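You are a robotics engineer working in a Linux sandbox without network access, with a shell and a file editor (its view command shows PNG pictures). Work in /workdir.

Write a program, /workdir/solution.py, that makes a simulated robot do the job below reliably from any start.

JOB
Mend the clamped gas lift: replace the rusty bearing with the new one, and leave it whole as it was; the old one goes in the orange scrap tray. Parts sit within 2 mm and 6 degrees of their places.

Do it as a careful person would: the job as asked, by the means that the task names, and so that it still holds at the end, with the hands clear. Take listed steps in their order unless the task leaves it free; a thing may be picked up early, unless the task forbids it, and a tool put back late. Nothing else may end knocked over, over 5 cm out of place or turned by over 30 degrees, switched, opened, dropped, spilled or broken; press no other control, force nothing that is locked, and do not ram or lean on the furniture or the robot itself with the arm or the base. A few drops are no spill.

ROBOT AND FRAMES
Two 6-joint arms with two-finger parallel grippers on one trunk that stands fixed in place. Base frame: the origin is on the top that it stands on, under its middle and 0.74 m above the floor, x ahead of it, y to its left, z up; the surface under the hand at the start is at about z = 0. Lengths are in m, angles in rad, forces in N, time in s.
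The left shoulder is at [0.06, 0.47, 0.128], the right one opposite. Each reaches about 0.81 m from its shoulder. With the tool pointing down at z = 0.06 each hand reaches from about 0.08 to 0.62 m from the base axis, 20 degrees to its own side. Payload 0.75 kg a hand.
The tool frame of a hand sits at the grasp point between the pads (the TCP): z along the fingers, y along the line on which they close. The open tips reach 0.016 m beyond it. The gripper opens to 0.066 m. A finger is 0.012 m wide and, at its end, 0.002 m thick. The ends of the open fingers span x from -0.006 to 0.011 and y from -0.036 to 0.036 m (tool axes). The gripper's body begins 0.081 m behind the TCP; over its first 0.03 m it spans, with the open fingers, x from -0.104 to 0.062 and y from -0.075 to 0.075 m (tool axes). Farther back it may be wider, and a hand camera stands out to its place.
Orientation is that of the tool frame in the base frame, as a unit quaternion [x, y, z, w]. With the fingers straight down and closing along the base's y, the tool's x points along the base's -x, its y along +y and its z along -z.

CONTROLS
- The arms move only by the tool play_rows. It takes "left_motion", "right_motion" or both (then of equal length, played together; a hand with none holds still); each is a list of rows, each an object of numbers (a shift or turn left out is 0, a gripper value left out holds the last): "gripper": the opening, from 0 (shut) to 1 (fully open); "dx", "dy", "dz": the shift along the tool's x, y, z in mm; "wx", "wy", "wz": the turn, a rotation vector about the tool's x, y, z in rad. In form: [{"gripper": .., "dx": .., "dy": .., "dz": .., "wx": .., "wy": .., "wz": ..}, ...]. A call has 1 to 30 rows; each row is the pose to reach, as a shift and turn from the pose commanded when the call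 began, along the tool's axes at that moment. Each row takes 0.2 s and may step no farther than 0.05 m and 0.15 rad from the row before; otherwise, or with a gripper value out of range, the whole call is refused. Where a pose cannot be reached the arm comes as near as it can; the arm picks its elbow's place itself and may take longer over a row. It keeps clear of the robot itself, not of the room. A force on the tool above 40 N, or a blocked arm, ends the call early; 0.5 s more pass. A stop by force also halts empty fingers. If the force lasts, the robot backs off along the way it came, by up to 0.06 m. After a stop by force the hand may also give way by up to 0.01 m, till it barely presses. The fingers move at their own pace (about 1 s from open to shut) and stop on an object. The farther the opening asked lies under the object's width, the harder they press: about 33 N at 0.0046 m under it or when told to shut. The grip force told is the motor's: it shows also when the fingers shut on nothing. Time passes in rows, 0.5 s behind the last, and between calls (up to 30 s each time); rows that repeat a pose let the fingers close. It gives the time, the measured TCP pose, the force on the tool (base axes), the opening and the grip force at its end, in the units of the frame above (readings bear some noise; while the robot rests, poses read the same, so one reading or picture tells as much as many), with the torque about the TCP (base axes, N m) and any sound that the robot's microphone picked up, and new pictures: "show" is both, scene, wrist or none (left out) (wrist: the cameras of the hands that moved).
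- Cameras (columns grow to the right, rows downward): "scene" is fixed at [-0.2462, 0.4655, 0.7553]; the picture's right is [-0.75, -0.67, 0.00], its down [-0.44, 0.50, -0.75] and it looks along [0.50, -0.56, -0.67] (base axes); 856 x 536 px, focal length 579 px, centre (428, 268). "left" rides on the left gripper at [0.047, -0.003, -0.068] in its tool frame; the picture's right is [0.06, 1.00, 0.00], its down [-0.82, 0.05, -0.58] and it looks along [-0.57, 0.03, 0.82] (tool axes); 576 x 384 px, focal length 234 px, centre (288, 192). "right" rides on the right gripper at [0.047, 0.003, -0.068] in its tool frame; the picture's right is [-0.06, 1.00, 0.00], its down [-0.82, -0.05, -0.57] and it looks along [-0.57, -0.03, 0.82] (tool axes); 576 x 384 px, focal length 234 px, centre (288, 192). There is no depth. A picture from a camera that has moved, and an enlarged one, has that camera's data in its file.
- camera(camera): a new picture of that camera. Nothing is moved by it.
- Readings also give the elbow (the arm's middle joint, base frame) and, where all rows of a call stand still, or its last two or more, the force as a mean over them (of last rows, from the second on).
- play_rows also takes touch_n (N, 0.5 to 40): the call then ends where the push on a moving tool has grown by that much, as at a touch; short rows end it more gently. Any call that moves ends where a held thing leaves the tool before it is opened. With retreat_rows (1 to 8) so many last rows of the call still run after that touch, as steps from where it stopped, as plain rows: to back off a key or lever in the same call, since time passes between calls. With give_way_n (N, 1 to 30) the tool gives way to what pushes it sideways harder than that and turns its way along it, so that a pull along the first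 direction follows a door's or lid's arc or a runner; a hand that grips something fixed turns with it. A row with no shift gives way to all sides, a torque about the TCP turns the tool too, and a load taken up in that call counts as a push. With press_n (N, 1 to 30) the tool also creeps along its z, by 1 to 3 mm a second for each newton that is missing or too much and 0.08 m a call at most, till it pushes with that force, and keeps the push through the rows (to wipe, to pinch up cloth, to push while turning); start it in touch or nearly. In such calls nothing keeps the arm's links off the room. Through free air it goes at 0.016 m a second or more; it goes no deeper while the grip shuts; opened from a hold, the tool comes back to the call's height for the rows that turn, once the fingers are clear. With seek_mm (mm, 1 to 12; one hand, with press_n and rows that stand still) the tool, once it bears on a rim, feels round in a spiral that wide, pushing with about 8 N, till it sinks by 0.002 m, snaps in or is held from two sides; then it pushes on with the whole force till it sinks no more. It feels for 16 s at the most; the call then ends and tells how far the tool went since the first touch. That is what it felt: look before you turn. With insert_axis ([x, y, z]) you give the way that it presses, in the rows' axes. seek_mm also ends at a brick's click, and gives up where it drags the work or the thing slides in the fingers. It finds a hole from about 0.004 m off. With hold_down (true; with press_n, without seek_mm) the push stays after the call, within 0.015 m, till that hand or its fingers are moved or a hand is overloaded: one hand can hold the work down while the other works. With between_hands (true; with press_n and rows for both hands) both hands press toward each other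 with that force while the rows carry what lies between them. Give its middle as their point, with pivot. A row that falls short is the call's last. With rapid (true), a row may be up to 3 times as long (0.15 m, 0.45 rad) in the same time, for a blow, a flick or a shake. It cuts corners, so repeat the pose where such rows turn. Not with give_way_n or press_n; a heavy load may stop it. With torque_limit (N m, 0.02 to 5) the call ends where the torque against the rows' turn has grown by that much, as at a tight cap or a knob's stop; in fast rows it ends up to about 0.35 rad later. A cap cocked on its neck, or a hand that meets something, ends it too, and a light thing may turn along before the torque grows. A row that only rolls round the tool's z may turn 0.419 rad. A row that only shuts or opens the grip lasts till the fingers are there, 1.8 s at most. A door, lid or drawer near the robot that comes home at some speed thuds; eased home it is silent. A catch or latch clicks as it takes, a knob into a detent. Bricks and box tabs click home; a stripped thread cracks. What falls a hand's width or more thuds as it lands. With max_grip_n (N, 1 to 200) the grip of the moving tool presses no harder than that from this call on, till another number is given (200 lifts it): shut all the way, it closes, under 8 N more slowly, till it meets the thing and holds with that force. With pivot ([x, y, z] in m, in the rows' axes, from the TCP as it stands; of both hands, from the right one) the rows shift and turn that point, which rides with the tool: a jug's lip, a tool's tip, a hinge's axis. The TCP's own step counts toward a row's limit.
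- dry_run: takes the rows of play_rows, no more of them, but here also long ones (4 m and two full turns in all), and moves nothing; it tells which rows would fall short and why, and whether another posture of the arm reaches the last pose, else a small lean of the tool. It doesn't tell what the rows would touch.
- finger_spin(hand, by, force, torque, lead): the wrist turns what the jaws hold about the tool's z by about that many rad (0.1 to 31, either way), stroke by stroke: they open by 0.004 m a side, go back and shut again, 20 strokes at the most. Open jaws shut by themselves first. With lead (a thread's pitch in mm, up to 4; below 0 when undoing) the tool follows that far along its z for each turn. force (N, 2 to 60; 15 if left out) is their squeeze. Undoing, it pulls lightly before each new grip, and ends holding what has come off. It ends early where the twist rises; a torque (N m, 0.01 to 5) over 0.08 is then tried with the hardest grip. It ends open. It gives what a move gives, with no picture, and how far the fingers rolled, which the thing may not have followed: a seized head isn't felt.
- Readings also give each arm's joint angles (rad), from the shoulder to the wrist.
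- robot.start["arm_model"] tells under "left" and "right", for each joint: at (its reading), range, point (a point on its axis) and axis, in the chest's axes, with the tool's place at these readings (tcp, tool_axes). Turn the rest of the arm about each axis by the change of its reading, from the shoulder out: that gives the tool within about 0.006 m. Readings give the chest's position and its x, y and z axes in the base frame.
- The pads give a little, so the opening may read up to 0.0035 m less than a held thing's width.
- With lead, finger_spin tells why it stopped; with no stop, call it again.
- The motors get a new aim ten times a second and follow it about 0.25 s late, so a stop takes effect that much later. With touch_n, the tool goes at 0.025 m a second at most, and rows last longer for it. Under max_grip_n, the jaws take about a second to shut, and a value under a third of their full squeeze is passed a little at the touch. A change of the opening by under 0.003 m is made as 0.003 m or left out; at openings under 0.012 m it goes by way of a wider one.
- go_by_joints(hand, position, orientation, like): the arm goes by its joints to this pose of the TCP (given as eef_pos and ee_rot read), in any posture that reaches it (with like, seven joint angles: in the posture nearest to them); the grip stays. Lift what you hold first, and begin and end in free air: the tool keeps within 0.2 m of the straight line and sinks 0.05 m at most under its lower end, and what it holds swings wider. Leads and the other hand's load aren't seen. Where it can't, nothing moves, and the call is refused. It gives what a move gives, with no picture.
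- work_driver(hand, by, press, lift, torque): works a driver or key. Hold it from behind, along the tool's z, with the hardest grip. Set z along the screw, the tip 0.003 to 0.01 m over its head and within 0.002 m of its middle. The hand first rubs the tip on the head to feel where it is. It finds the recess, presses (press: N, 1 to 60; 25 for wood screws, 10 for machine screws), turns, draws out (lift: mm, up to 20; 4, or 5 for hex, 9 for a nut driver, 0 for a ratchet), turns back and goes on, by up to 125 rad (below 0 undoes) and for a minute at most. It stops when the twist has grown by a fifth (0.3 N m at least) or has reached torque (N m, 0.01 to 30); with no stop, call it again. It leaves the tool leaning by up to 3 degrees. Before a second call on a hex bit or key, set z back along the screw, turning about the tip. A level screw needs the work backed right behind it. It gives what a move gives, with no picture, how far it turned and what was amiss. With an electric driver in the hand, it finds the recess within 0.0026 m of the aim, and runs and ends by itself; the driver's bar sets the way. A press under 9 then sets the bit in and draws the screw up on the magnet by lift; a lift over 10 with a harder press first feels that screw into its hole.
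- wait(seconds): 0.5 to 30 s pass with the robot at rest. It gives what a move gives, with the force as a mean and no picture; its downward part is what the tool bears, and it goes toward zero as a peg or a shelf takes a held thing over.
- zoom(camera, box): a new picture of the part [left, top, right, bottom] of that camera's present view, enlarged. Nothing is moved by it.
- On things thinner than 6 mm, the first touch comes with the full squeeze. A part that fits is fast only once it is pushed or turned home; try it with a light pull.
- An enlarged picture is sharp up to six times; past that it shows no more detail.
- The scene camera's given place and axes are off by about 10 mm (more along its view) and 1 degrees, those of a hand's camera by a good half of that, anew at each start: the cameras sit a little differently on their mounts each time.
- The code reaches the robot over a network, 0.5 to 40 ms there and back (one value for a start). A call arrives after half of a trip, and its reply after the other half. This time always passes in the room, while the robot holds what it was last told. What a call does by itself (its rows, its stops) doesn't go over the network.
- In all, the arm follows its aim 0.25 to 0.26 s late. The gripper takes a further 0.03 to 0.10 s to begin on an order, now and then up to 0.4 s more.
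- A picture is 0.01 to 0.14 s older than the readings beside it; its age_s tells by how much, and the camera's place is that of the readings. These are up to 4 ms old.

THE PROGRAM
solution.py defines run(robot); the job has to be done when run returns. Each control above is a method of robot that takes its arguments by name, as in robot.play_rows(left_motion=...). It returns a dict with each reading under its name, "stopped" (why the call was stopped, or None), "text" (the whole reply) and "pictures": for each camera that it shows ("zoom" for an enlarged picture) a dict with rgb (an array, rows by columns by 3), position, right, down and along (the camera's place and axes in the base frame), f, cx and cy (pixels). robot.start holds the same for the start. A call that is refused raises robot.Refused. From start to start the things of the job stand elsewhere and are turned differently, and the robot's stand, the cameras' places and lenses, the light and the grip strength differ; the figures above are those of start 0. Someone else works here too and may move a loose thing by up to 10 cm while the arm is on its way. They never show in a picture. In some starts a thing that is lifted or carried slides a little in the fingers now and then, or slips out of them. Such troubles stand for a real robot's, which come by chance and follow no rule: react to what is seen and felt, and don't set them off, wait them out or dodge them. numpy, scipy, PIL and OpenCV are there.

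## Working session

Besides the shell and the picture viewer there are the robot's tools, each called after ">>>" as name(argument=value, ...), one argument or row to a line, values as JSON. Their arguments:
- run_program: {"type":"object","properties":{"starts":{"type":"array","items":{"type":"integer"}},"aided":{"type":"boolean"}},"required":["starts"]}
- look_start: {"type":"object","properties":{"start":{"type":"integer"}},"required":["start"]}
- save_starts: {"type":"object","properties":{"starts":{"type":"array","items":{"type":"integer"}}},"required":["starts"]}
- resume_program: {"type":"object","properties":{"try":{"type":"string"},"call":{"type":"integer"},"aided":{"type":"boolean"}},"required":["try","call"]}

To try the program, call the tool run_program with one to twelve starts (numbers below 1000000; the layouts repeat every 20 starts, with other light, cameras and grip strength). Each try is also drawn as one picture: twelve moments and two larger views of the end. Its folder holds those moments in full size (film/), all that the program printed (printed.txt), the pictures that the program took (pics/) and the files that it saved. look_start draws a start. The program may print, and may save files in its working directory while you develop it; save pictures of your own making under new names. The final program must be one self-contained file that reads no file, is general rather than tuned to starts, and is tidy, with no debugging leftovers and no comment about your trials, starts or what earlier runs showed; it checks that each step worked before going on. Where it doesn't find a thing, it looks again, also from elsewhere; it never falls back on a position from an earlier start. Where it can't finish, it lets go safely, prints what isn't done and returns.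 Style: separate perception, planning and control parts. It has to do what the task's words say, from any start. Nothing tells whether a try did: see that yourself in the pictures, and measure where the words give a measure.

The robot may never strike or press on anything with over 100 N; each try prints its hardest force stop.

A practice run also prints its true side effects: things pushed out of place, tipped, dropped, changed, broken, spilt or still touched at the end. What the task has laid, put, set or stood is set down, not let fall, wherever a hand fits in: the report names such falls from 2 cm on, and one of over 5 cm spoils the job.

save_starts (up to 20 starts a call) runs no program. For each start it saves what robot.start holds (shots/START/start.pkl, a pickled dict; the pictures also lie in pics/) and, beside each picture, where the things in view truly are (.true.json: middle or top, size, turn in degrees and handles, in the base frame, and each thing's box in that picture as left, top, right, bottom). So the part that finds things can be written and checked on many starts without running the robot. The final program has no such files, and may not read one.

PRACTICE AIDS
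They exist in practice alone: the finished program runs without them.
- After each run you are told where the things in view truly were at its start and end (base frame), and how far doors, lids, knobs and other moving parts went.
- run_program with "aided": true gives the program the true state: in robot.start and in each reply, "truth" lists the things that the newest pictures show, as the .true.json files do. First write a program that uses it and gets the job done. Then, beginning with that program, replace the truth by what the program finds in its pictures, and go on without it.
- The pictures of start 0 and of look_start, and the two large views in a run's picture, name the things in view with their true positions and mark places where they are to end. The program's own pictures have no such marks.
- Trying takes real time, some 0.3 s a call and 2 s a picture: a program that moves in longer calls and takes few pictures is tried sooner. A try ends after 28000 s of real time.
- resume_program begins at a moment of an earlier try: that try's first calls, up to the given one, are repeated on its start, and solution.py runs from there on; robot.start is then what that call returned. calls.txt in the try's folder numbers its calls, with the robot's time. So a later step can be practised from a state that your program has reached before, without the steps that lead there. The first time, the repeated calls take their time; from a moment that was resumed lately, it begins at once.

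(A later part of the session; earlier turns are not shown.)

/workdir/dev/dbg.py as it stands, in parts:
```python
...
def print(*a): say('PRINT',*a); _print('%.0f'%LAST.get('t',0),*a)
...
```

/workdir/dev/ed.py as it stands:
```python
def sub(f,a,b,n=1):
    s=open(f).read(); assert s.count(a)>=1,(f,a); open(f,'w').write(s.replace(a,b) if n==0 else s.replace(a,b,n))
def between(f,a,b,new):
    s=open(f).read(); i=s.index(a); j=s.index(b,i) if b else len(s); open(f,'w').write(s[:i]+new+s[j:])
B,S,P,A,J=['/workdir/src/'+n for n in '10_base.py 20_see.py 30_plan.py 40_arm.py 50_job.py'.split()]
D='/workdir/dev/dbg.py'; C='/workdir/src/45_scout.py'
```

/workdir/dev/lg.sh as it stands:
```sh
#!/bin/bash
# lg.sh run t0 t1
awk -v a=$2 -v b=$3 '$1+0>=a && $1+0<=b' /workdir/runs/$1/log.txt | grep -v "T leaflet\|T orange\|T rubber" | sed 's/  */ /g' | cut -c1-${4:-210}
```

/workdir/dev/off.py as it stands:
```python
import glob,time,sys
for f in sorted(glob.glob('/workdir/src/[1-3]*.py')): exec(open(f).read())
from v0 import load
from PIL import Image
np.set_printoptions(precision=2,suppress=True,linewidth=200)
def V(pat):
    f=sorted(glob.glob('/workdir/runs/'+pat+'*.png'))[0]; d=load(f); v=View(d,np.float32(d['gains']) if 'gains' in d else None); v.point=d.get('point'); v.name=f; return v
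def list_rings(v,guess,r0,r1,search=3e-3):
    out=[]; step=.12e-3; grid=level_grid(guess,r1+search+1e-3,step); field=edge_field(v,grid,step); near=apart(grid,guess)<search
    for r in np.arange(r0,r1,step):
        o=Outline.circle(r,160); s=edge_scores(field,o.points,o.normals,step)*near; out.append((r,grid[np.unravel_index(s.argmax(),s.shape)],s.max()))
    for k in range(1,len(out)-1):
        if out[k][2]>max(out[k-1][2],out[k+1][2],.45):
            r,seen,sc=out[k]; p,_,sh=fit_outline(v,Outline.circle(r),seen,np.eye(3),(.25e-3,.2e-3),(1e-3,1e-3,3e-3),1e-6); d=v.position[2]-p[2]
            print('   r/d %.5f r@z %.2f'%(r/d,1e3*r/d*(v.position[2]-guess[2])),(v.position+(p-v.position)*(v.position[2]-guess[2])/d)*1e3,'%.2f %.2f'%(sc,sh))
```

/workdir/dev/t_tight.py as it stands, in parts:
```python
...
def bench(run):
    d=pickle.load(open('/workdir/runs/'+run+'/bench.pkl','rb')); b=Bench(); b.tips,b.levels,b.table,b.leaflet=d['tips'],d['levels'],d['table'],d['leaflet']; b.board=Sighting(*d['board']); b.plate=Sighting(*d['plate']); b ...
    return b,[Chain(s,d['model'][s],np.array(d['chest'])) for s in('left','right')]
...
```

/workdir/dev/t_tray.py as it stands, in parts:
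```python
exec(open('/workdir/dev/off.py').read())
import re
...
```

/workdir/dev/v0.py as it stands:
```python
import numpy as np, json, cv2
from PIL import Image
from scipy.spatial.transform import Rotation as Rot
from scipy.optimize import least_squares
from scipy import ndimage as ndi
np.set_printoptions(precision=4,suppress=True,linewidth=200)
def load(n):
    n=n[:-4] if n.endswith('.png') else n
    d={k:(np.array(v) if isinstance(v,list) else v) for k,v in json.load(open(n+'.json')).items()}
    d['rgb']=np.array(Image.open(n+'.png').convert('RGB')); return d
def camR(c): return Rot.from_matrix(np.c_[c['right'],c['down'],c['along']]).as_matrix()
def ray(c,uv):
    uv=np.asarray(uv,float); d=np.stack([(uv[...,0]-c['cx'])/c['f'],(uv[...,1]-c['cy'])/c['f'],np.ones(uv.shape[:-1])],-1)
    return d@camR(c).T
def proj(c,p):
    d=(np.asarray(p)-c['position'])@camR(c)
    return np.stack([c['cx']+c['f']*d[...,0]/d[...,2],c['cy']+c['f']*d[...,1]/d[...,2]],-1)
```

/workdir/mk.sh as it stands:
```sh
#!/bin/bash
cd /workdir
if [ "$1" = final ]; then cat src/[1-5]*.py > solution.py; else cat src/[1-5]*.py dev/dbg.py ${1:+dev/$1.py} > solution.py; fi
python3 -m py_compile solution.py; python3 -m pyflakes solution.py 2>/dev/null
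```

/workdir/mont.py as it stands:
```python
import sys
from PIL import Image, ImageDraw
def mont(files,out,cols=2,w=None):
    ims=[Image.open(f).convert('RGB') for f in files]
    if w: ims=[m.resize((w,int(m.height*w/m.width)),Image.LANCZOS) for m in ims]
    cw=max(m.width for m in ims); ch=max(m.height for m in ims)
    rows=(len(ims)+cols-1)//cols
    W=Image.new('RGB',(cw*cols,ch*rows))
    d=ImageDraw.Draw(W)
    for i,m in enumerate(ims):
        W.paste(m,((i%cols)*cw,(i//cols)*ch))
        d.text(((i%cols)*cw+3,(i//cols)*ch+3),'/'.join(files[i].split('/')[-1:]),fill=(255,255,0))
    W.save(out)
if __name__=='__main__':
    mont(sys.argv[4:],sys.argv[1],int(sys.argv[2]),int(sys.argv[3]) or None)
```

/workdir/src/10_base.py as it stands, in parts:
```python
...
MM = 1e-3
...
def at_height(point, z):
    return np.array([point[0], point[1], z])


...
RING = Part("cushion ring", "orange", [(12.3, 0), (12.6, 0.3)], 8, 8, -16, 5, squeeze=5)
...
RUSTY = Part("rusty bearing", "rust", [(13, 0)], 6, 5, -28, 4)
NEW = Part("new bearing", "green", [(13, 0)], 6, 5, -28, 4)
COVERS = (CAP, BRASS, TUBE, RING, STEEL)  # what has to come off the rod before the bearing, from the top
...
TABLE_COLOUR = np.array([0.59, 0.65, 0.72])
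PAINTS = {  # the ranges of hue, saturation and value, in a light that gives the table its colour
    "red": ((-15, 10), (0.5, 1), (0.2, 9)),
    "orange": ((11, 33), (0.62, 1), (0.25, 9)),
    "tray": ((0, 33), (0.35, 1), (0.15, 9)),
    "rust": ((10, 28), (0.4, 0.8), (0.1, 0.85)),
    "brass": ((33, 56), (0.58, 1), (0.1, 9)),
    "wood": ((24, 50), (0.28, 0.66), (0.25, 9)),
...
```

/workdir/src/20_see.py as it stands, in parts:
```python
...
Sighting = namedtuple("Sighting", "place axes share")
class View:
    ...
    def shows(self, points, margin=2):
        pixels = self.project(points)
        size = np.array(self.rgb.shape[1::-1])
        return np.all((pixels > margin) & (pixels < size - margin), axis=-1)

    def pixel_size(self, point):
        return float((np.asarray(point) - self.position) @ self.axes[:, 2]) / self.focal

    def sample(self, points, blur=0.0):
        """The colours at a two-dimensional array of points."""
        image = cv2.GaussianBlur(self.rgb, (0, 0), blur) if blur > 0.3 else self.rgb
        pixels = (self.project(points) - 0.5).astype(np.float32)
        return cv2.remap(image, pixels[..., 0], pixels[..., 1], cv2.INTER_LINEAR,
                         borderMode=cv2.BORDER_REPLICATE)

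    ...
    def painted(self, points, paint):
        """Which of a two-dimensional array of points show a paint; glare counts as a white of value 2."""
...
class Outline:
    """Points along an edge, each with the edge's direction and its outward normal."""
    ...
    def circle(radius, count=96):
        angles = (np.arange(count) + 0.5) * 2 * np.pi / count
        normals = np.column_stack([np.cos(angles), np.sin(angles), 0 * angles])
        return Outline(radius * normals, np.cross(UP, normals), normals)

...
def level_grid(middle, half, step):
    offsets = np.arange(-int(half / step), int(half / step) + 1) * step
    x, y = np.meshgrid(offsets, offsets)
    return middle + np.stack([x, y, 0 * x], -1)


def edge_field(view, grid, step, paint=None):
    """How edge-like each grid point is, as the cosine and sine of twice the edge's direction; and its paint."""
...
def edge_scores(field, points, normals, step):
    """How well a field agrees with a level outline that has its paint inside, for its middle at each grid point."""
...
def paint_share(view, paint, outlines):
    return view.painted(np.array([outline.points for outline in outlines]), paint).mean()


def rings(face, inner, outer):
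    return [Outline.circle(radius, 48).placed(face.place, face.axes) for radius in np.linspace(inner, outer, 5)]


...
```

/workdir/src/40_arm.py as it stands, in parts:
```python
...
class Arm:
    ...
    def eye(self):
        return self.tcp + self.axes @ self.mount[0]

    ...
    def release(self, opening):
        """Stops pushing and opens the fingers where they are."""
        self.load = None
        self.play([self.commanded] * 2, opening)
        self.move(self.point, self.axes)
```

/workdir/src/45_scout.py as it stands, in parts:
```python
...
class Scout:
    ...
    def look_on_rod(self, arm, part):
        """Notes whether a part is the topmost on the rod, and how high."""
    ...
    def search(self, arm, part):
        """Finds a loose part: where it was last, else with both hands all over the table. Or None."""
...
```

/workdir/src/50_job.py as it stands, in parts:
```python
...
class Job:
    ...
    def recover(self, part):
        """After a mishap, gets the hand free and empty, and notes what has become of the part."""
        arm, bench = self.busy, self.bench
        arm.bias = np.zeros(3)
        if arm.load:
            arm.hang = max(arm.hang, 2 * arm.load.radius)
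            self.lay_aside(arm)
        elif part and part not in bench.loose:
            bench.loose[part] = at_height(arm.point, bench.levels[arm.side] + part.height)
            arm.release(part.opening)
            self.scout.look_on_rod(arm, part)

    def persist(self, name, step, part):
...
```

View /workdir/m.png

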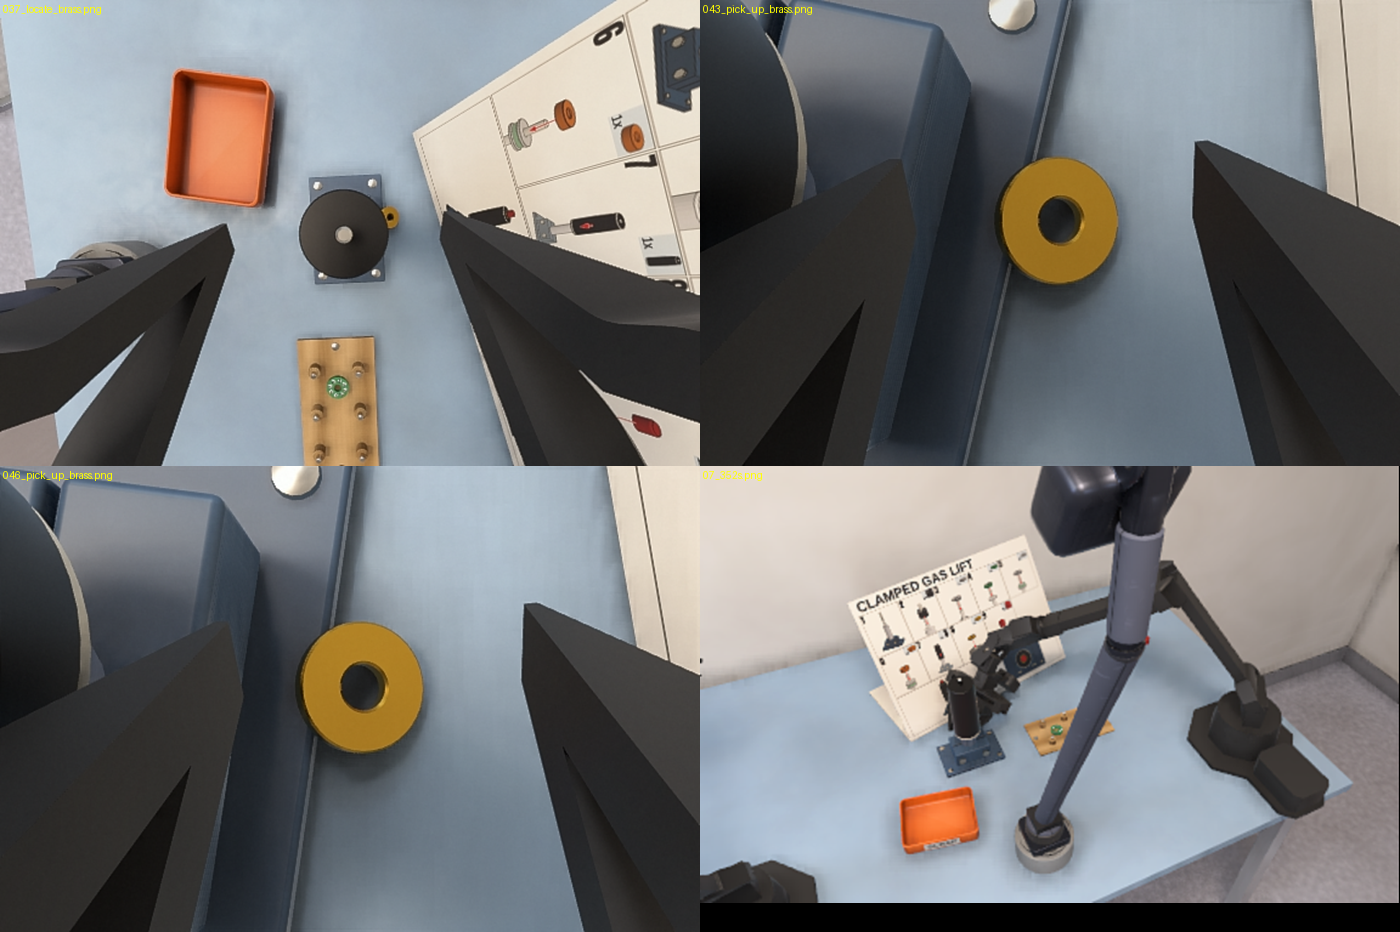

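```bash
cd /workdir && grep -H "!! .*passed its limit" runs/*/log.txt | sed 's/runs.//; s/.log.txt: */ /; s/#[0-9]* *!! //; s/{.stopped.: .stopped in//; s/: the force on the tool passed its limit at//; s/(the readings.*//' | tail -30; grep -h " sink False" runs/05[23]*/log.txt | python3 -c "
import sys,re,numpy as np
F=[]
for l in sys.stdin:
    m=re.search(r'at \[(.*?)\] F \[(.*?)\]',l); z=float(m[1].split()[2]); f=np.linalg.norm(np.array(m[2].split(','),float))
    if z<20: F.append(f)
print(len(F),np.percentile(F,[10,50,90,99,100]))"; python3 mont.py m.png 2 600 runs/053_start482/09[67]_*.png
```

```text
021_start2 455.3 play_rows  row 7 (right hand) 44 N 
021_start7 534.1 play_rows  row 8 (right hand) 41 N 
021_start7 567.8 play_rows  row 6 (right hand) 47 N 
021_start8 322.7 play_rows  row 8 (right hand) 58 N 
021_start8 324.3 play_rows  row 2 (right hand) 54 N 
021_start8 326.0 play_rows  row 2 (right hand) 56 N 
021_start8 327.6 play_rows  row 2 (right hand) 64 N 
021_start8 329.2 play_rows  row 2 (right hand) 47 N 
021_start8 376.8 play_rows  row 6 (right hand) 41 N 
021_start9 375.9 play_rows  row 7 (right hand) 45 N 
021_start9 403.8 play_rows  row 7 (right hand) 45 N 
029_start6 517.3 play_rows  row 6 (left hand) 50 N 
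031_start13 872.8 play_rows  row 9 (right hand) 56 N 
031_start13 879.8 play_rows  row 9 (right hand) 46 N 
031_start13 886.7 play_rows  row 9 (right hand) 64 N 
031_start13 893.7 play_rows  row 9 (right hand) 46 N 
031_start13 900.8 play_rows  row 9 (right hand) 64 N 
031_start13 907.8 play_rows  row 9 (right hand) 46 N 
031_start13 914.7 play_rows  row 9 (right hand) 54 N 
047_start349 365.5 play_rows  row 8 (right hand) 40 N 
047_start349 624.9 play_rows  row 8 (right hand) 40 N 
047_start373 462.6 play_rows  row 8 (right hand) 41 N 
047_start373 516.6 play_rows  row 7 (right hand) 44 N 
047_start373 570.9 play_rows  row 7 (right hand) 43 N 
047_start373 624.6 play_rows  row 7 (right hand) 40 N 
047_start373 729.3 play_rows  row 7 (right hand) 43 N 
047_start373 784.5 play_rows  row 7 (right hand) 46 N 
051_start448 4087.7 play_rows  row 6 (left hand) 40 N 
051_start449 3001.3 play_rows  row 9 (right hand) 55 N 
053_start482 719.8 play_rows  row 6 (right hand) 55 N 
173 [ 5.9641405  11.09459328 20.17904555 28.87484293 32.73927305]
```

View /workdir/m.png

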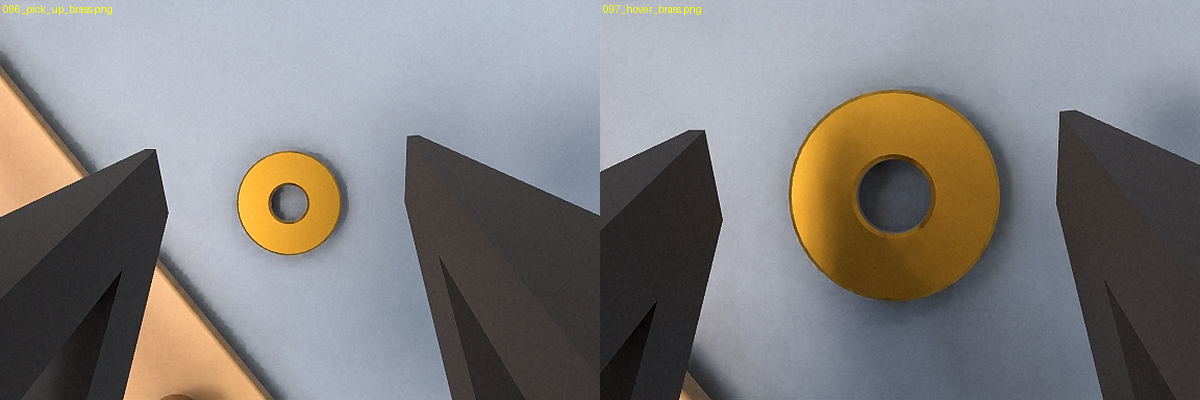

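>>> run_program(
  starts=[485,486,487,488,489,490,491,492,493,494,495,496],
  aided=true,
)

```text
start 485: the program ran to its end; ended at 779 s after 508 calls; force stops 0; side effects: none; picture: runs/054_start485/film.png
truly, at the start (base frame, m): new bearing middle [0.29, -0.227, 0.01], turned -79.0 degrees; outer tube middle [0.3, -0.05, 0.133], turned -90.0 degrees; brass washer middle [0.3, -0.05, 0.196], turned -90.0 degrees; retaining cap middle [0.3, -0.05, 0.207], turned -90.0 degrees; orange scrap tray top [0.198, 0.138, 0.004], turned -59.0 degrees; leaflet middle [0.522, -0.037, 0.133], turned -73.0 degrees
truly, at the end (base frame, m): outer tube middle [0.301, -0.05, 0.133], turned -93.0 degrees; brass washer middle [0.3, -0.05, 0.196], turned -93.0 degrees; retaining cap middle [0.3, -0.05, 0.207], turned -96.0 degrees; rusty bearing middle [0.201, 0.133, 0.008], turned -86.0 degrees; orange scrap tray top [0.2, 0.134, 0.004], turned -59.0 degrees
779 The lift is mended, and the rusty bearing lies in the tray.
779 END cpu 35

start 486: the program ran to its end; ended at 841 s after 529 calls; force stops 0; side effects: none; picture: runs/054_start486/film.png
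truly, at the start (base frame, m): new bearing middle [0.283, -0.155, 0.01], turned -91.0 degrees; outer tube middle [0.3, 0.0, 0.133], turned -90.0 degrees; brass washer middle [0.3, 0.0, 0.196], turned -90.0 degrees; retaining cap middle [0.3, 0.0, 0.207], turned -90.0 degrees; orange scrap tray top [0.285, 0.257, 0.004], turned -117.0 degrees; orange scrap tray middle [0.285, 0.257, 0.014], turned -117.0 degrees; leaflet middle [0.55, 0.12, 0.133], turned -102.0 degrees
truly, at the end (base frame, m): outer tube middle [0.3, 0.001, 0.133], turned -92.0 degrees; brass washer middle [0.3, 0.0, 0.196], turned -90.0 degrees; retaining cap middle [0.3, 0.0, 0.207], turned -99.0 degrees; rusty bearing middle [0.286, 0.254, 0.008], turned -73.0 degrees; orange scrap tray top [0.287, 0.257, 0.004], turned -117.0 degrees; orange scrap tray middle [0.287, 0.257, 0.014], turned -117.0 degrees; leaflet middle [0.55, 0.12, 0.133], turned -102.0 degrees
841 The lift is mended, and the rusty bearing lies in the tray.
841 END cpu 38

start 487: the program ran to its end; ended at 839 s after 532 calls; force stops 0; side effects: none; picture: runs/054_start487/film.png
truly, at the start (base frame, m): new bearing middle [0.229, -0.306, 0.01], turned -103.0 degrees; outer tube middle [0.25, -0.1, 0.133], turned -90.0 degrees; brass washer middle [0.25, -0.1, 0.196], turned -90.0 degrees; retaining cap middle [0.25, -0.1, 0.207], turned -90.0 degrees; orange scrap tray top [0.203, 0.033, 0.004], turned -97.0 degrees
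truly, at the end (base frame, m): outer tube middle [0.25, -0.099, 0.133], turned -97.0 degrees; brass washer middle [0.25, -0.1, 0.196], turned -75.0 degrees; retaining cap middle [0.25, -0.1, 0.207], turned -97.0 degrees; rusty bearing middle [0.206, 0.03, 0.008], turned -92.0 degrees; orange scrap tray top [0.204, 0.032, 0.004], turned -97.0 degrees
541 Trying to put on the cushion ring: it isn't where it should be
840 The lift is mended, and the rusty bearing lies in the tray.
840 END cpu 42

start 488: the program ran to its end; ended at 812 s after 518 calls; force stops 0; side effects: none; picture: runs/054_start488/film.png
truly, at the start (base frame, m): new bearing middle [0.228, -0.312, 0.01], turned -87.0 degrees; outer tube middle [0.25, -0.1, 0.133], turned -90.0 degrees; brass washer middle [0.25, -0.1, 0.196], turned -90.0 degrees; retaining cap middle [0.25, -0.1, 0.207], turned -90.0 degrees; orange scrap tray top [0.279, 0.156, 0.004], turned -102.0 degrees; leaflet middle [0.5, -0.134, 0.133], turned -81.0 degrees
truly, at the end (base frame, m): outer tube middle [0.25, -0.1, 0.133], turned -96.0 degrees; brass washer middle [0.25, -0.1, 0.196], turned -80.0 degrees; retaining cap middle [0.25, -0.1, 0.207], turned -96.0 degrees; rusty bearing middle [0.28, 0.153, 0.008], turned -82.0 degrees; orange scrap tray top [0.28, 0.155, 0.004], turned -102.0 degrees; leaflet middle [0.5, -0.134, 0.133], turned -81.0 degrees; orange scrap tray middle [0.28, 0.155, 0.014], turned -102.0 degrees
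812 The lift is mended, and the rusty bearing lies in the tray.
812 END cpu 35

start 489: the program ran to its end; ended at 823 s after 538 calls; force stops 0; side effects: none; picture: runs/054_start489/film.png
truly, at the start (base frame, m): new bearing middle [0.207, -0.285, 0.01], turned -85.0 degrees; outer tube middle [0.25, -0.1, 0.133], turned -90.0 degrees; brass washer middle [0.25, -0.1, 0.196], turned -90.0 degrees; retaining cap middle [0.25, -0.1, 0.207], turned -90.0 degrees; orange scrap tray top [0.202, 0.073, 0.004], turned -118.0 degrees; leaflet middle [0.427, -0.147, 0.133], turned -88.0 degrees
truly, at the end (base frame, m): outer tube middle [0.251, -0.1, 0.133], turned -95.0 degrees; brass washer middle [0.25, -0.1, 0.196], turned -78.0 degrees; retaining cap middle [0.25, -0.1, 0.207], turned -97.0 degrees; rusty bearing middle [0.204, 0.069, 0.008], turned -91.0 degrees; orange scrap tray top [0.203, 0.07, 0.004], turned -118.0 degrees; leaflet middle [0.427, -0.147, 0.133], turned -88.0 degrees
740 Trying to put on the brass washer: it has slipped out of the fingers
823 The lift is mended, and the rusty bearing lies in the tray.
823 END cpu 50

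start 490: the program ran to its end; ended at 844 s after 539 calls; force stops 0; side effects: none; picture: runs/054_start490/film.png
truly, at the start (base frame, m): new bearing middle [0.273, -0.175, 0.01], turned -72.0 degrees; outer tube middle [0.3, 0.0, 0.133], turned -90.0 degrees; brass washer middle [0.3, 0.0, 0.196], turned -90.0 degrees; retaining cap middle [0.3, 0.0, 0.207], turned -90.0 degrees; orange scrap tray top [0.271, 0.154, 0.004], turned -123.0 degrees; orange scrap tray middle [0.271, 0.154, 0.014], turned -123.0 degrees
truly, at the end (base frame, m): outer tube middle [0.3, 0.001, 0.133], turned -92.0 degrees; brass washer middle [0.3, 0.0, 0.196], turned -71.0 degrees; retaining cap middle [0.3, 0.0, 0.207], turned -97.0 degrees; rusty bearing middle [0.275, 0.151, 0.008], turned -79.0 degrees; orange scrap tray top [0.272, 0.152, 0.004], turned -123.0 degrees; orange scrap tray middle [0.272, 0.152, 0.014], turned -123.0 degrees
256 Trying to take off the cushion ring: it has slipped out of the fingers
423 Trying to put on the new bearing: it isn't where it should be
844 The lift is mended, and the rusty bearing lies in the tray.
844 END cpu 40

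start 491: the program ran to its end; ended at 875 s after 572 calls; force stops 1, the hardest at 48 N; side effects: none; picture: runs/054_start491/film.png
truly, at the start (base frame, m): new bearing middle [0.284, -0.3, 0.01], turned -84.0 degrees; outer tube middle [0.3, -0.1, 0.133], turned -90.0 degrees; brass washer middle [0.3, -0.1, 0.196], turned -90.0 degrees; retaining cap middle [0.3, -0.1, 0.207], turned -90.0 degrees; orange scrap tray top [0.158, 0.138, 0.004], turned -105.0 degrees; leaflet middle [0.546, -0.022, 0.133], turned -90.0 degrees
truly, at the end (base frame, m): rubber bumper middle [0.3, -0.1, 0.135], turned -90.0 degrees; thrust washer middle [0.3, -0.1, 0.171], turned -90.0 degrees; new bearing middle [0.284, -0.3, 0.01], turned -84.0 degrees; thrust washer middle [0.3, -0.1, 0.181], turned -90.0 degrees; cushion ring middle [0.375, -0.491, 0.004], turned -144.0 degrees; outer tube middle [0.538, -0.452, 0.061], turned -143.0 degrees; brass washer middle [0.389, -0.422, 0.002], turned -130.0 degrees; retaining cap middle [0.418, -0.464, 0.008], turned -147.0 degrees; rusty bearing middle [0.3, -0.1, 0.176], turned -90.0 degrees; orange scrap tray top [0.158, 0.138, 0.004], turned -105.0 degrees
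264 Trying to take off the cushion ring: stopped in row 1 (right hand): the force on the tool passed its limit at 48 N (the readings are from after the stop); the commanded pose is now the measured one
491 Trying to take off the cushion ring: it isn't on the table
723 Trying to take off the cushion ring: it isn't on the table
875 Stopped: the cushion ring can't be found. Not done: take off the cushion ring, take off the thrust washer, put the rusty bearing into the tray, put on the new bearing, put on the thrust washer, put on the cushion ring, put on the outer tube, put on the brass washer, put on the retaining cap, withdraw the hands.
875 END cpu 138

start 492: the program ran to its end; ended at 817 s after 545 calls; force stops 0; side effects: none; picture: runs/054_start492/film.png
truly, at the start (base frame, m): new bearing middle [0.256, -0.184, 0.01], turned -95.0 degrees; outer tube middle [0.3, 0.0, 0.133], turned -90.0 degrees; brass washer middle [0.3, 0.0, 0.196], turned -90.0 degrees; retaining cap middle [0.3, 0.0, 0.207], turned -90.0 degrees; orange scrap tray top [0.216, 0.164, 0.004], turned -57.0 degrees; leaflet middle [0.482, -0.006, 0.133], turned -81.0 degrees
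truly, at the end (base frame, m): outer tube middle [0.3, 0.0, 0.133], turned -96.0 degrees; brass washer middle [0.3, 0.0, 0.196], turned -75.0 degrees; retaining cap middle [0.3, 0.0, 0.207], turned -102.0 degrees; rusty bearing middle [0.218, 0.159, 0.008], turned -82.0 degrees; orange scrap tray top [0.216, 0.162, 0.004], turned -57.0 degrees; orange scrap tray middle [0.216, 0.162, 0.014], turned -57.0 degrees
732 Trying to put on the retaining cap: it isn't where it should be
817 The lift is mended, and the rusty bearing lies in the tray.
817 END cpu 42

start 493: the program ran to its end; ended at 811 s after 527 calls; force stops 0; side effects: none; picture: runs/054_start493/film.png
truly, at the start (base frame, m): new bearing middle [0.283, -0.2, 0.01], turned -83.0 degrees; outer tube middle [0.3, 0.0, 0.133], turned -90.0 degrees; brass washer middle [0.3, 0.0, 0.196], turned -90.0 degrees; retaining cap middle [0.3, 0.0, 0.207], turned -90.0 degrees; orange scrap tray top [0.29, 0.212, 0.004], turned -113.0 degrees; orange scrap tray middle [0.29, 0.212, 0.014], turned -113.0 degrees
truly, at the end (base frame, m): outer tube middle [0.3, 0.001, 0.133], turned -102.0 degrees; brass washer middle [0.3, 0.0, 0.196], turned -78.0 degrees; retaining cap middle [0.3, 0.0, 0.207], turned -102.0 degrees; rusty bearing middle [0.288, 0.199, 0.008], turned -77.0 degrees; orange scrap tray top [0.291, 0.211, 0.004], turned -113.0 degrees; orange scrap tray middle [0.291, 0.211, 0.014], turned -113.0 degrees; leaflet middle [0.529, 0.119, 0.133], turned -87.0 degrees
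811 The lift is mended, and the rusty bearing lies in the tray.
811 END cpu 38

start 494: the program ran to its end; ended at 921 s after 592 calls; force stops 0; side effects: none; picture: runs/054_start494/film.png
truly, at the start (base frame, m): new bearing middle [0.189, -0.174, 0.01], turned -79.0 degrees; outer tube middle [0.2, 0.0, 0.133], turned -90.0 degrees; brass washer middle [0.2, 0.0, 0.196], turned -90.0 degrees; retaining cap middle [0.2, 0.0, 0.207], turned -90.0 degrees; orange scrap tray top [0.226, 0.132, 0.004], turned -103.0 degrees; leaflet middle [0.476, 0.052, 0.133], turned -96.0 degrees; orange scrap tray middle [0.226, 0.132, 0.014], turned -103.0 degrees
truly, at the end (base frame, m): outer tube middle [0.2, 0.001, 0.133], turned -88.0 degrees; brass washer middle [0.2, 0.0, 0.196], turned -132.0 degrees; retaining cap middle [0.2, 0.0, 0.207], turned -84.0 degrees; rusty bearing middle [0.229, 0.128, 0.008], turned -82.0 degrees; orange scrap tray top [0.227, 0.129, 0.004], turned -103.0 degrees
149 Trying to take off the brass washer: it has slipped out of the fingers
921 The lift is mended, and the rusty bearing lies in the tray.
921 END cpu 44

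start 495: the program ran to its end; ended at 812 s after 544 calls; force stops 0; side effects: none; picture: runs/054_start495/film.png
truly, at the start (base frame, m): new bearing middle [0.255, -0.26, 0.022], turned -90.0 degrees; outer tube middle [0.3, -0.1, 0.133], turned -90.0 degrees; brass washer middle [0.3, -0.1, 0.196], turned -90.0 degrees; retaining cap middle [0.3, -0.1, 0.207], turned -90.0 degrees; orange scrap tray top [0.213, 0.058, 0.004], turned -79.0 degrees; leaflet middle [0.523, -0.142, 0.133], turned -108.0 degrees
truly, at the end (base frame, m): outer tube middle [0.299, -0.1, 0.133], turned -80.0 degrees; brass washer middle [0.3, -0.1, 0.196], turned -84.0 degrees; retaining cap middle [0.3, -0.1, 0.207], turned -89.0 degrees; rusty bearing middle [0.218, 0.053, 0.008], turned -87.0 degrees; orange scrap tray top [0.214, 0.055, 0.004], turned -79.0 degrees; leaflet middle [0.523, -0.142, 0.133], turned -108.0 degrees
258 Trying to take off the cushion ring: the washer clings to it
812 The lift is mended, and the rusty bearing lies in the tray.
812 END cpu 35

start 496: the program ran to its end; ended at 936 s after 604 calls; force stops 0; side effects: none; picture: runs/054_start496/film.png
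truly, at the start (base frame, m): new bearing middle [0.27, -0.227, 0.01], turned -72.0 degrees; outer tube middle [0.3, -0.05, 0.133], turned -90.0 degrees; brass washer middle [0.3, -0.05, 0.196], turned -90.0 degrees; retaining cap middle [0.3, -0.05, 0.207], turned -90.0 degrees; orange scrap tray top [0.224, 0.063, 0.004], turned -115.0 degrees
truly, at the end (base frame, m): outer tube middle [0.3, -0.05, 0.133], turned -119.0 degrees; brass washer middle [0.3, -0.05, 0.196], turned -72.0 degrees; retaining cap middle [0.3, -0.05, 0.207], turned -97.0 degrees; rusty bearing middle [0.223, 0.058, 0.008], turned -91.0 degrees; orange scrap tray top [0.225, 0.06, 0.004], turned -115.0 degrees
481 Trying to put on the thrust washer: it has slipped out of the fingers
535 Trying to put on the thrust washer: it has slipped out of the fingers
702 Trying to put on the outer tube: it has slipped out of the fingers
936 The lift is mended, and the rusty bearing lies in the tray.
936 END cpu 48
```

```bash
cd /workdir && dev/lg.sh 054_start491 250 290 250 | grep -v "settle" | head -48
```

```text
 251.1 #172 T cushion ring [0.375, -0.494, 0.018] tilt 1
 252.6 #173 T cushion ring [0.373, -0.494, 0.013] tilt 2
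 253.9 #174 T cushion ring [0.373, -0.494, 0.01] tilt 2
 255.3 #175 T cushion ring [0.375, -0.494, 0.007] tilt 1
 257.1 #176 T cushion ring [0.375, -0.493, 0.005] tilt 1
 258.8 #177 T cushion ring [0.375, -0.493, 0.004] tilt 0
 262.2 #179 T cushion ring [0.376, -0.493, 0.004] tilt 0
 262.2 #179 sink False [[0.6 -0.0 1.9 F-2] [0.5 -0.0 0.9 F0] [-1.4 0.1 0.1 F0] [-1.6 -0.7 -0.8 F3] [-1.4 -1.4 -0.3 F2] [-2.0 -1.2 -2.7 F7] [-2.6 -1.3 -6.2 F15]] off [ 2.6 1.3 25.9] at [ 372.6 -488.7 -2.3] F [-15.2, 3.3, 15.4]
 263.1 #180 !! play_rows {'stopped': 'stopped in row 1 (right hand): the force on the tool passed its limit at 48 N (the readings are from after the stop); the commanded pose is now the measured one'}
 263.8 #181 T cushion ring [0.375, -0.491, 0.004] tilt 0
 263.8 #181 PRINT Trying to take off the cushion ring: stopped in row 1 (right hand): the force on the tool passed its limit at 48 N (the readings are from after the stop); the commanded pose is now the measured one
 263.8 #181 RECOVER cushion ring
 263.8 #181 REMOVE cushion ring
 263.8 #181 FETCH right cushion ring
 263.8 #181 SEARCH right cushion ring
 263.8 #181 LOOK_OVER right cushion ring [ 372.6 -488.7 4.8]
 266.7 #182 LOCATE right cushion ring [ 372.6 -488.7 4.8] 0.250
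 266.7 #183 pic 44 at [ 373. -488.3 250.4]
 266.7 #183 spot_part -> []
 271.5 #184 LOCATE right cushion ring [ 372.6 -488.7 4.8] 0.250
 271.5 #185 pic 45 at [ 373.1 -488.4 250.6]
 271.5 #185 spot_part -> []
 271.5 #185 LOOK_OVER right cushion ring [ 346.6 -381.1 0. ]
 273.6 #186 LOCATE right cushion ring [ 346.6 -381.1 0. ] 0.250
 273.6 #187 pic 46 at [ 346.8 -381.3 248. ]
 273.6 #187 spot_part -> []
 278.4 #188 LOCATE right cushion ring [ 346.6 -381.1 0. ] 0.250
 278.4 #189 pic 47 at [ 346.9 -381.8 248.4]
 278.4 #189 spot_part -> []
 278.4 #189 LOOK_OVER right cushion ring [ 323.3 -613.6 0. ]
 281.8 #190 LOCATE right cushion ring [ 323.3 -613.6 0. ] 0.250
 281.8 #191 pic 48 at [ 322.8 -611.7 249.8]
 281.8 #191 spot_part -> []
 286.6 #192 LOCATE right cushion ring [ 323.3 -613.6 0. ] 0.250
 286.6 #193 pic 49 at [ 321.9 -613. 249.7]
 286.6 #193 spot_part -> []
 286.6 #193 LOOK_OVER right cushion ring [ 560. -469.8 0. ]
```

```bash
cd /workdir && python3 mont.py m.png 2 600 runs/054_start491/04[45]_*.png; cd dev; cat > t.py <<'E'
exec(open('/workdir/dev/off.py').read())
v=V('054_start491/044_'); near=np.array([.3726,-.4887,.0048]); part=RING
step=max(v.pixel_size(near),MM); grid,size=level_grid(near,.03,step),int(1.6*part.radius/step)
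rim=Outline.circle(part.rims[-1,0]); edges=edge_scores(edge_field(v,level_grid(near,.25,step),step),rim.points,rim.normals,step)
n=len(edges)//2; print(step,size,edges[n-10:n+10,n-10:n+10].max())
col=v.sample(grid,.7); t=cv2.cvtColor(col*v.gains,cv2.COLOR_RGB2HSV); m=t[...,1]>.4; print(v.gains,m.sum(),np.percentile(t[m],[5,25,50,75,95],axis=0),col[m].mean(0))
print(v.painted(grid,'orange').sum(),v.painted(grid,'tray').mean())
E
python3 t.py
```

```text
0.0013691701541639742 14 0.9286701
[0. 0. 0.] 231 [[25.51  0.44  0.43]
 [30.87  0.55  0.65]
 [33.54  0.63  0.68]
 [34.81  0.65  0.69]
 [35.71  0.67  0.7 ]] [235.57 168.23  91.16]
29 0.06652244456462952
```

View /workdir/m.png

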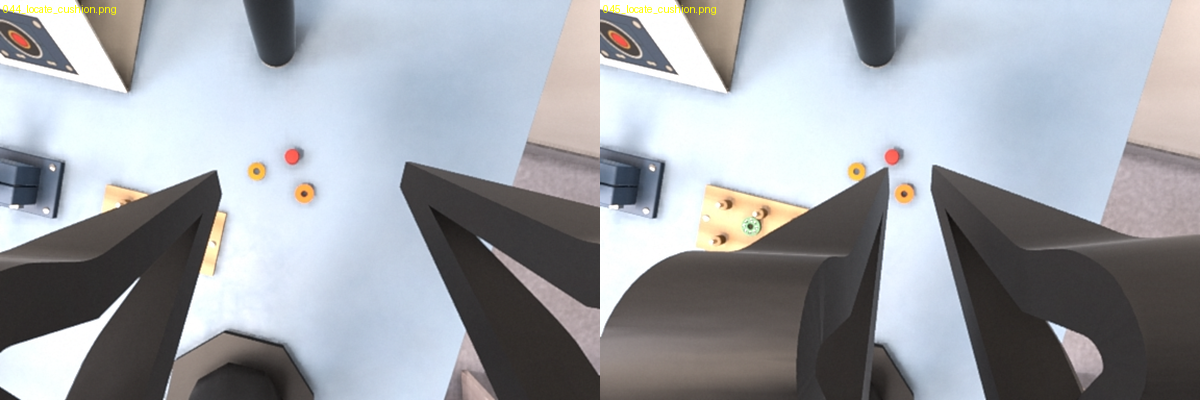

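```bash
cd /workdir/dev && cat > t_col.py <<'E'
exec(open('/workdir/dev/off.py').read())
import re,pickle,os
P={p.name:p for p in COVERS+(RUSTY,NEW)}; rows=[]
for f in sorted(glob.glob('/workdir/runs/*/log.txt')):
    run=f.split('/')[3]
    if not glob.glob(f'/workdir/runs/{run}/0*.png'): continue
    pic=None; n={}
    for l in open(f):
        m=re.search(r' pic (\d+) at',l)
        if m: pic=int(m[1])
        m=re.search(r'find_part (\w+ \w+) .*-> <\[(.*)\] tilt 0.0 sh (\S+)>',l)
        if m and float(m[3])>.85:
            n[m[1]]=n.get(m[1],0)+1
            if n[m[1]]>14: continue
            try: v=V(f'{run}/{pic:03d}_')
            except Exception: continue
            part=P[m[1]]; s=Sighting(np.array(m[2].split(),float)*MM,np.eye(3),1); r=part.rims[0,0]
            pts=np.array([o.points for o in rings(s,.5*r,.92*r)]); col=v.sample(pts,.7).reshape(-1,3)
            rows.append((run,pic,m[1],col,v.gains,s.place,v.painted(pts,part.paint).mean()))
pickle.dump(rows,open('col.pkl','wb')); print(len(rows),len({r[0] for r in rows}))
E
time python3 t_col.py; cat > t.py <<'E'
exec(open('/workdir/dev/off.py').read())
import pickle
rows=pickle.load(open('col.pkl','rb'))
for p in COVERS+(RUSTY,NEW):
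    R=[r for r in rows if r[2]==p.name]
    T=[]
    for r in R:
        t=cv2.cvtColor((r[3]*r[4])[None],cv2.COLOR_RGB2HSV)[0]; t[:,0]=(t[:,0]+60)%360-60; T.append([*np.median(t,0),np.median(r[3].max(1)),r[6]])
    T=np.array(T); print(p.name,len(R))
    for j,n in enumerate(('hue','sat','val','maxraw','share')): print('   ',n,np.percentile(T[:,j],[0,1,5,50,95,99,100]))
E
python3 t.py
```

```text
7498 162
retaining cap 1721
    hue [1.14 2.37 2.55 3.04 3.58 3.8  5.28]
    sat [0.54 0.62 0.63 0.68 0.72 0.73 0.74]
    val [0.27 0.41 0.46 0.65 0.86 0.94 1.12]
    maxraw [ 75.21 113.83 131.2  174.73 232.59 252.74 254.74]
    share [0.68 1.   1.   1.   1.   1.   1.  ]
brass washer 1191
    hue [37.72 38.22 38.44 39.31 40.29 41.51 47.61]
    sat [0.59 0.75 0.76 0.78 0.81 0.82 0.83]
    val [0.26 0.37 0.42 0.6  0.79 0.87 1.02]
    maxraw [ 69.3   97.95 110.2  159.34 212.07 239.47 254.47]
    share [0.54 0.85 0.96 1.   1.   1.   1.  ]
outer tube 1472
    hue [-12.07  14.6   17.92  23.05  27.54  29.66  31.63]
    sat [0.05 0.07 0.08 0.12 0.16 0.17 0.18]
    val [0.09 0.1  0.12 0.18 0.3  0.35 0.4 ]
    maxraw [ 23.06  27.21  32.15  51.11  80.27  94.28 121.82]
    share [0.8 0.8 0.8 1.  1.  1.  1. ]
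cushion ring 1105
    hue [25.16 25.37 25.61 26.43 28.1  29.43 33.39]
    sat [0.65 0.7  0.71 0.74 0.77 0.78 0.79]
    val [0.46 0.52 0.56 0.69 0.9  0.98 1.12]
    maxraw [126.18 137.5  147.75 186.5  245.32 254.33 254.85]
    share [0.49 0.88 0.99 1.   1.   1.   1.  ]
thrust washer 976
    hue [-25.56 -12.12  -5.     9.05  16.75  19.76 259.53]
    sat [0.02 0.04 0.04 0.05 0.08 0.09 0.1 ]
    val [0.25 0.31 0.33 0.42 0.54 0.61 0.7 ]
    maxraw [ 64.2   80.21  88.44 112.78 147.79 167.5  192.54]
    share [0.96 1.   1.   1.   1.   1.   1.  ]
rusty bearing 461
    hue [17.49 18.81 19.15 19.98 25.6  27.34 27.65]
    sat [0.53 0.54 0.56 0.58 0.74 0.77 0.79]
    val [0.21 0.23 0.25 0.35 0.56 0.82 0.85]
    maxraw [ 53.33  66.13  69.52 103.89 162.   227.51 247.46]
    share [0.5  0.68 0.74 0.89 1.   1.   1.  ]
new bearing 572
    hue [119.32 121.58 124.14 128.5  132.97 134.13 134.91]
    sat [0.23 0.25 0.28 0.33 0.42 0.43 0.44]
    val [0.31 0.37 0.4  0.55 0.69 0.75 0.8 ]
    maxraw [ 81.13  96.34 104.22 143.   187.08 203.73 229.51]
    share [0.54 0.55 0.57 0.62 0.65 0.66 0.68]
real	1m13.228s
user	0m56.159s
sys	0m2.220s
```

```bash
cd /workdir && python3 - <<'E'
import sys; sys.path.insert(0,'/workdir/dev')
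from ed import *
between(S,'''    def painted(self, points, paint):''','''

class Outline:''','''    def painted(self, points, paint):
        """Which of a two-dimensional array of points show a paint.

        Glare counts as a white of value 2, and a red at the top of its range may stand for a stronger one."""
        colours = self.sample(points, 0.7)
        balanced = np.where(colours.min(-1, keepdims=True) > 230, np.float32(2), colours * self.gains)
        redder = np.where(colours[..., :1] > 230, balanced * np.float32([1.13, 1, 1]), balanced)
        tones = np.array([cv2.cvtColor(image, cv2.COLOR_RGB2HSV) for image in (balanced, redder)])
        tones[..., 0] = (tones[..., 0] + 60) % 360 - 60
        ranges = [np.array(PAINTS[name]).T for name in paint.split(" or ")]
        within = [np.all((tones >= low) & (tones <= high), -1) for low, high in ranges]
        return np.any(within, (0, 1)) & self.shows(points)
''')
E
grep -n "def painted" -A16 src/20_see.py | tail -8; cd dev; cat > t_col2.py <<'E'
exec(open('/workdir/dev/off.py').read())
import pickle,re
rows=pickle.load(open('col.pkl','rb'))
br={}
for r in rows:
    if r[2]=='cushion ring': br.setdefault(r[0],[]).append(np.median(r[3][:,1]))
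top=sorted(br,key=lambda k:-np.percentile(br[k],80))[:7]; print(top)
PAINTS['orange']=((11,float(sys.argv[1])),(float(sys.argv[2]),1),(.25,9))
P={p.name:p for p in COVERS+(RUSTY,NEW)}
def share(v,place,paint,part):
    step=max(v.pixel_size(place),MM); g=level_grid(place,.03,step); u=ndimage.uniform_filter(v.painted(g,paint).astype(float),int(1.6*part.radius/step)); n=len(g)//2; return u[n-3:n+4,n-3:n+4].max()
for run in ['054_start491']+[t for t in top if t!='054_start491']:
    L=open(f'/workdir/runs/{run}/log.txt').read().split('\n'); loose={}; res={}
    for k,l in enumerate(L):
        m=re.search(r'REMOVE (\w+ \w+)',l)
        if m: cur=m[1]
        m=re.search(r'lay_aside +-> <\[(.*)\]',l)
        if m: loose[cur]=np.array(m[1].split(),float)*MM
        if run=='054_start491' and 'SEARCH' in l: loose.setdefault('cushion ring',np.array([.3735,-.4887,.005]))
        m=re.search(r'LOCATE right (\w+ \w+) \[(.*)\] 0.250',l)
        if m and len(res)<30:
            pic=next(re.search(r'pic (\d+)',x)[1] for x in L[k:k+40] if ' pic ' in x); v=V(f'{run}/{int(pic):03d}_')
            for n in ('retaining cap','brass washer','cushion ring'):
                if n in loose and (n==m[1] or run=='054_start491') and n not in res:
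                    res[n]=round(share(v,loose[n],P[n].paint,P[n]),2)
                    if n=='brass washer': res['brass as orange']=round(share(v,loose[n],'orange',P[n]),2)
                    if n=='cushion ring': res['ring as brass']=round(share(v,loose[n],'brass',P[n]),2)
    print(run,{k:float(x) for k,x in res.items()})
for name,paint in (('brass washer','orange'),('cushion ring','brass'),('cushion ring','orange'),('rusty bearing','orange'),('cushion ring','rust')):
    R=sorted([r for r in rows if r[2]==name],key=lambda r:-np.median(r[3][:,0]))[:40]; part=P[name]; out=[]
    for r in R:
        v=V(f'{r[0]}/{r[1]:03d}_'); out.append(paint_share(v,paint,rings(Sighting(r[5],np.eye(3),1),.5*part.rims[0,0],.92*part.rims[0,0])))
    print(name,paint,np.percentile(out,[0,10,50,90,100]))
E
python3 t_col2.py 33 .62; python3 t_col2.py 31.5 .6
```

```text
63-        ranges = [np.array(PAINTS[name]).T for name in paint.split(" or ")]
64-        within = [np.all((tones >= low) & (tones <= high), -1) for low, high in ranges]
65-        return np.any(within, (0, 1)) & self.shows(points)
66-
67-
68-class Outline:
69-    """Points along an edge, each with the edge's direction and its outward normal."""
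70-
['034_start13', '036_start62', '051_start448', '028_start2', '038_start102', '052_start463', '050_start438']
054_start491 {'retaining cap': 0.85, 'brass washer': 0.59, 'brass as orange': 0.1, 'cushion ring': 0.72, 'ring as brass': 0.55}
034_start13 {'cushion ring': 0.74, 'ring as brass': 0.0, 'brass washer': 0.6, 'brass as orange': 0.0, 'retaining cap': 0.82}
036_start62 {'brass washer': 0.62, 'brass as orange': 0.0, 'cushion ring': 0.79, 'ring as brass': 0.0}
051_start448 {'cushion ring': 0.85, 'ring as brass': 0.0}
028_start2 {}
038_start102 {'cushion ring': 0.78, 'ring as brass': 0.0, 'brass washer': 0.64, 'brass as orange': 0.0, 'retaining cap': 0.9}
052_start463 {'cushion ring': 0.77, 'ring as brass': 0.0, 'brass washer': 0.67, 'brass as orange': 0.0, 'retaining cap': 0.91}
050_start438 {'cushion ring': 0.8, 'ring as brass': 0.0, 'brass washer': 0.62, 'brass as orange': 0.0, 'retaining cap': 0.88}
brass washer orange [0. 0. 0. 0. 0.]
cushion ring brass [0.   0.   0.   0.02 0.51]
cushion ring orange [0.89 1.   1.   1.   1.  ]
rusty bearing orange [0.39 0.4  0.42 1.   1.  ]
cushion ring rust [0.   0.   0.01 0.44 0.5 ]
['034_start13', '036_start62', '051_start448', '028_start2', '038_start102', '052_start463', '050_start438']
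054_start491 {'retaining cap': 0.85, 'brass washer': 0.59, 'brass as orange': 0.04, 'cushion ring': 0.78, 'ring as brass': 0.55}
034_start13 {'cushion ring': 0.77, 'ring as brass': 0.0, 'brass washer': 0.6, 'brass as orange': 0.0, 'retaining cap': 0.82}
036_start62 {'brass washer': 0.62, 'brass as orange': 0.0, 'cushion ring': 0.85, 'ring as brass': 0.0}
051_start448 {'cushion ring': 0.87, 'ring as brass': 0.0}
028_start2 {}
038_start102 {'cushion ring': 0.82, 'ring as brass': 0.0, 'brass washer': 0.64, 'brass as orange': 0.0, 'retaining cap': 0.9}
052_start463 {'cushion ring': 0.81, 'ring as brass': 0.0, 'brass washer': 0.67, 'brass as orange': 0.0, 'retaining cap': 0.91}
050_start438 {'cushion ring': 0.81, 'ring as brass': 0.0, 'brass washer': 0.62, 'brass as orange': 0.0, 'retaining cap': 0.88}
brass washer orange [0. 0. 0. 0. 0.]
cushion ring brass [0.   0.   0.   0.02 0.51]
cushion ring orange [0.89 1.   1.   1.   1.  ]
rusty bearing orange [0.4  0.4  0.44 1.   1.  ]
cushion ring rust [0.   0.   0.01 0.44 0.5 ]
```

```bash
cd /workdir && sed -i 's/"orange": ((11, 33), (0.62, 1)/"orange": ((11, 32), (0.62, 1)/; s/"brass": ((33, 56)/"brass": ((34, 56)/' src/10_base.py && cd dev && cat > t.py <<'E'
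exec(open('/workdir/dev/off.py').read())
import pickle
rows=pickle.load(open('col.pkl','rb')); d={}
for r in rows:
    if r[2]=='retaining cap': d[r[0].split('start')[1]]=(TABLE_COLOUR/r[4],r[0])
s=sorted(d.items(),key=lambda kv:-kv[1][0][0]); print(len(s))
for k,(c,run) in s[:8]+s[-3:]:
    b=pickle.load(open(f'/workdir/runs/{run}/bench.pkl','rb')); print(run,c.round(),'bare m2 %.2f'%(b['table'][1].sum()*25e-6),'leaflet',len(b['leaflet']))
E
python3 t.py
```

```text
131
054_start491 [216. 233. 255.] bare m2 0.66 leaflet 576
034_start13 [196. 207. 215.] bare m2 0.70 leaflet 553
050_start216 [187. 198. 202.] bare m2 0.74 leaflet 417
048_start410 [186. 197. 206.] bare m2 0.67 leaflet 525
050_start439 [185. 197. 205.] bare m2 0.69 leaflet 376
053_start474 [185. 190. 196.] bare m2 0.68 leaflet 531
030_start12 [183. 193. 202.] bare m2 0.67 leaflet 385
052_start463 [182. 196. 210.] bare m2 0.67 leaflet 564
049_start434 [124. 140. 159.] bare m2 0.69 leaflet 817
052_start465 [124. 142. 159.] bare m2 0.67 leaflet 596
049_start420 [120. 144. 168.] bare m2 0.66 leaflet 651
```

```bash
cd /workdir && python3 - <<'E'
import sys; sys.path.insert(0,'/workdir/dev')
from ed import *
sub(J,'''        elif part and part not in bench.loose:
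            bench.loose[part] = at_height(arm.point, bench.levels[arm.side] + part.height)
            arm.release(part.opening)
            self.scout.look_on_rod(arm, part)
''','''        elif part:
            arm.release(max(part.opening, arm.opening))
            if part not in bench.loose:
                bench.loose[part] = at_height(arm.point, bench.levels[arm.side] + part.height)
                self.scout.look_on_rod(arm, part)
''')
E
./mk.sh; ls shots | wc -l; ls shots | tr '\n' ' '
```

```text
101
0 1 10 11 12 13 14 15 16 17 18 19 2 220 3 300 301 302 303 304 305 306 307 308 309 310 311 312 313 314 315 316 317 318 319 320 321 322 323 324 325 326 327 328 329 330 331 332 333 334 335 336 337 338 339 340 341 342 343 344 345 346 347 348 349 350 351 352 353 354 355 356 357 358 359 360 361 362 363 364 365 366 367 368 369 370 371 372 373 374 375 376 377 378 379 4 5 6 7 8 9 
```

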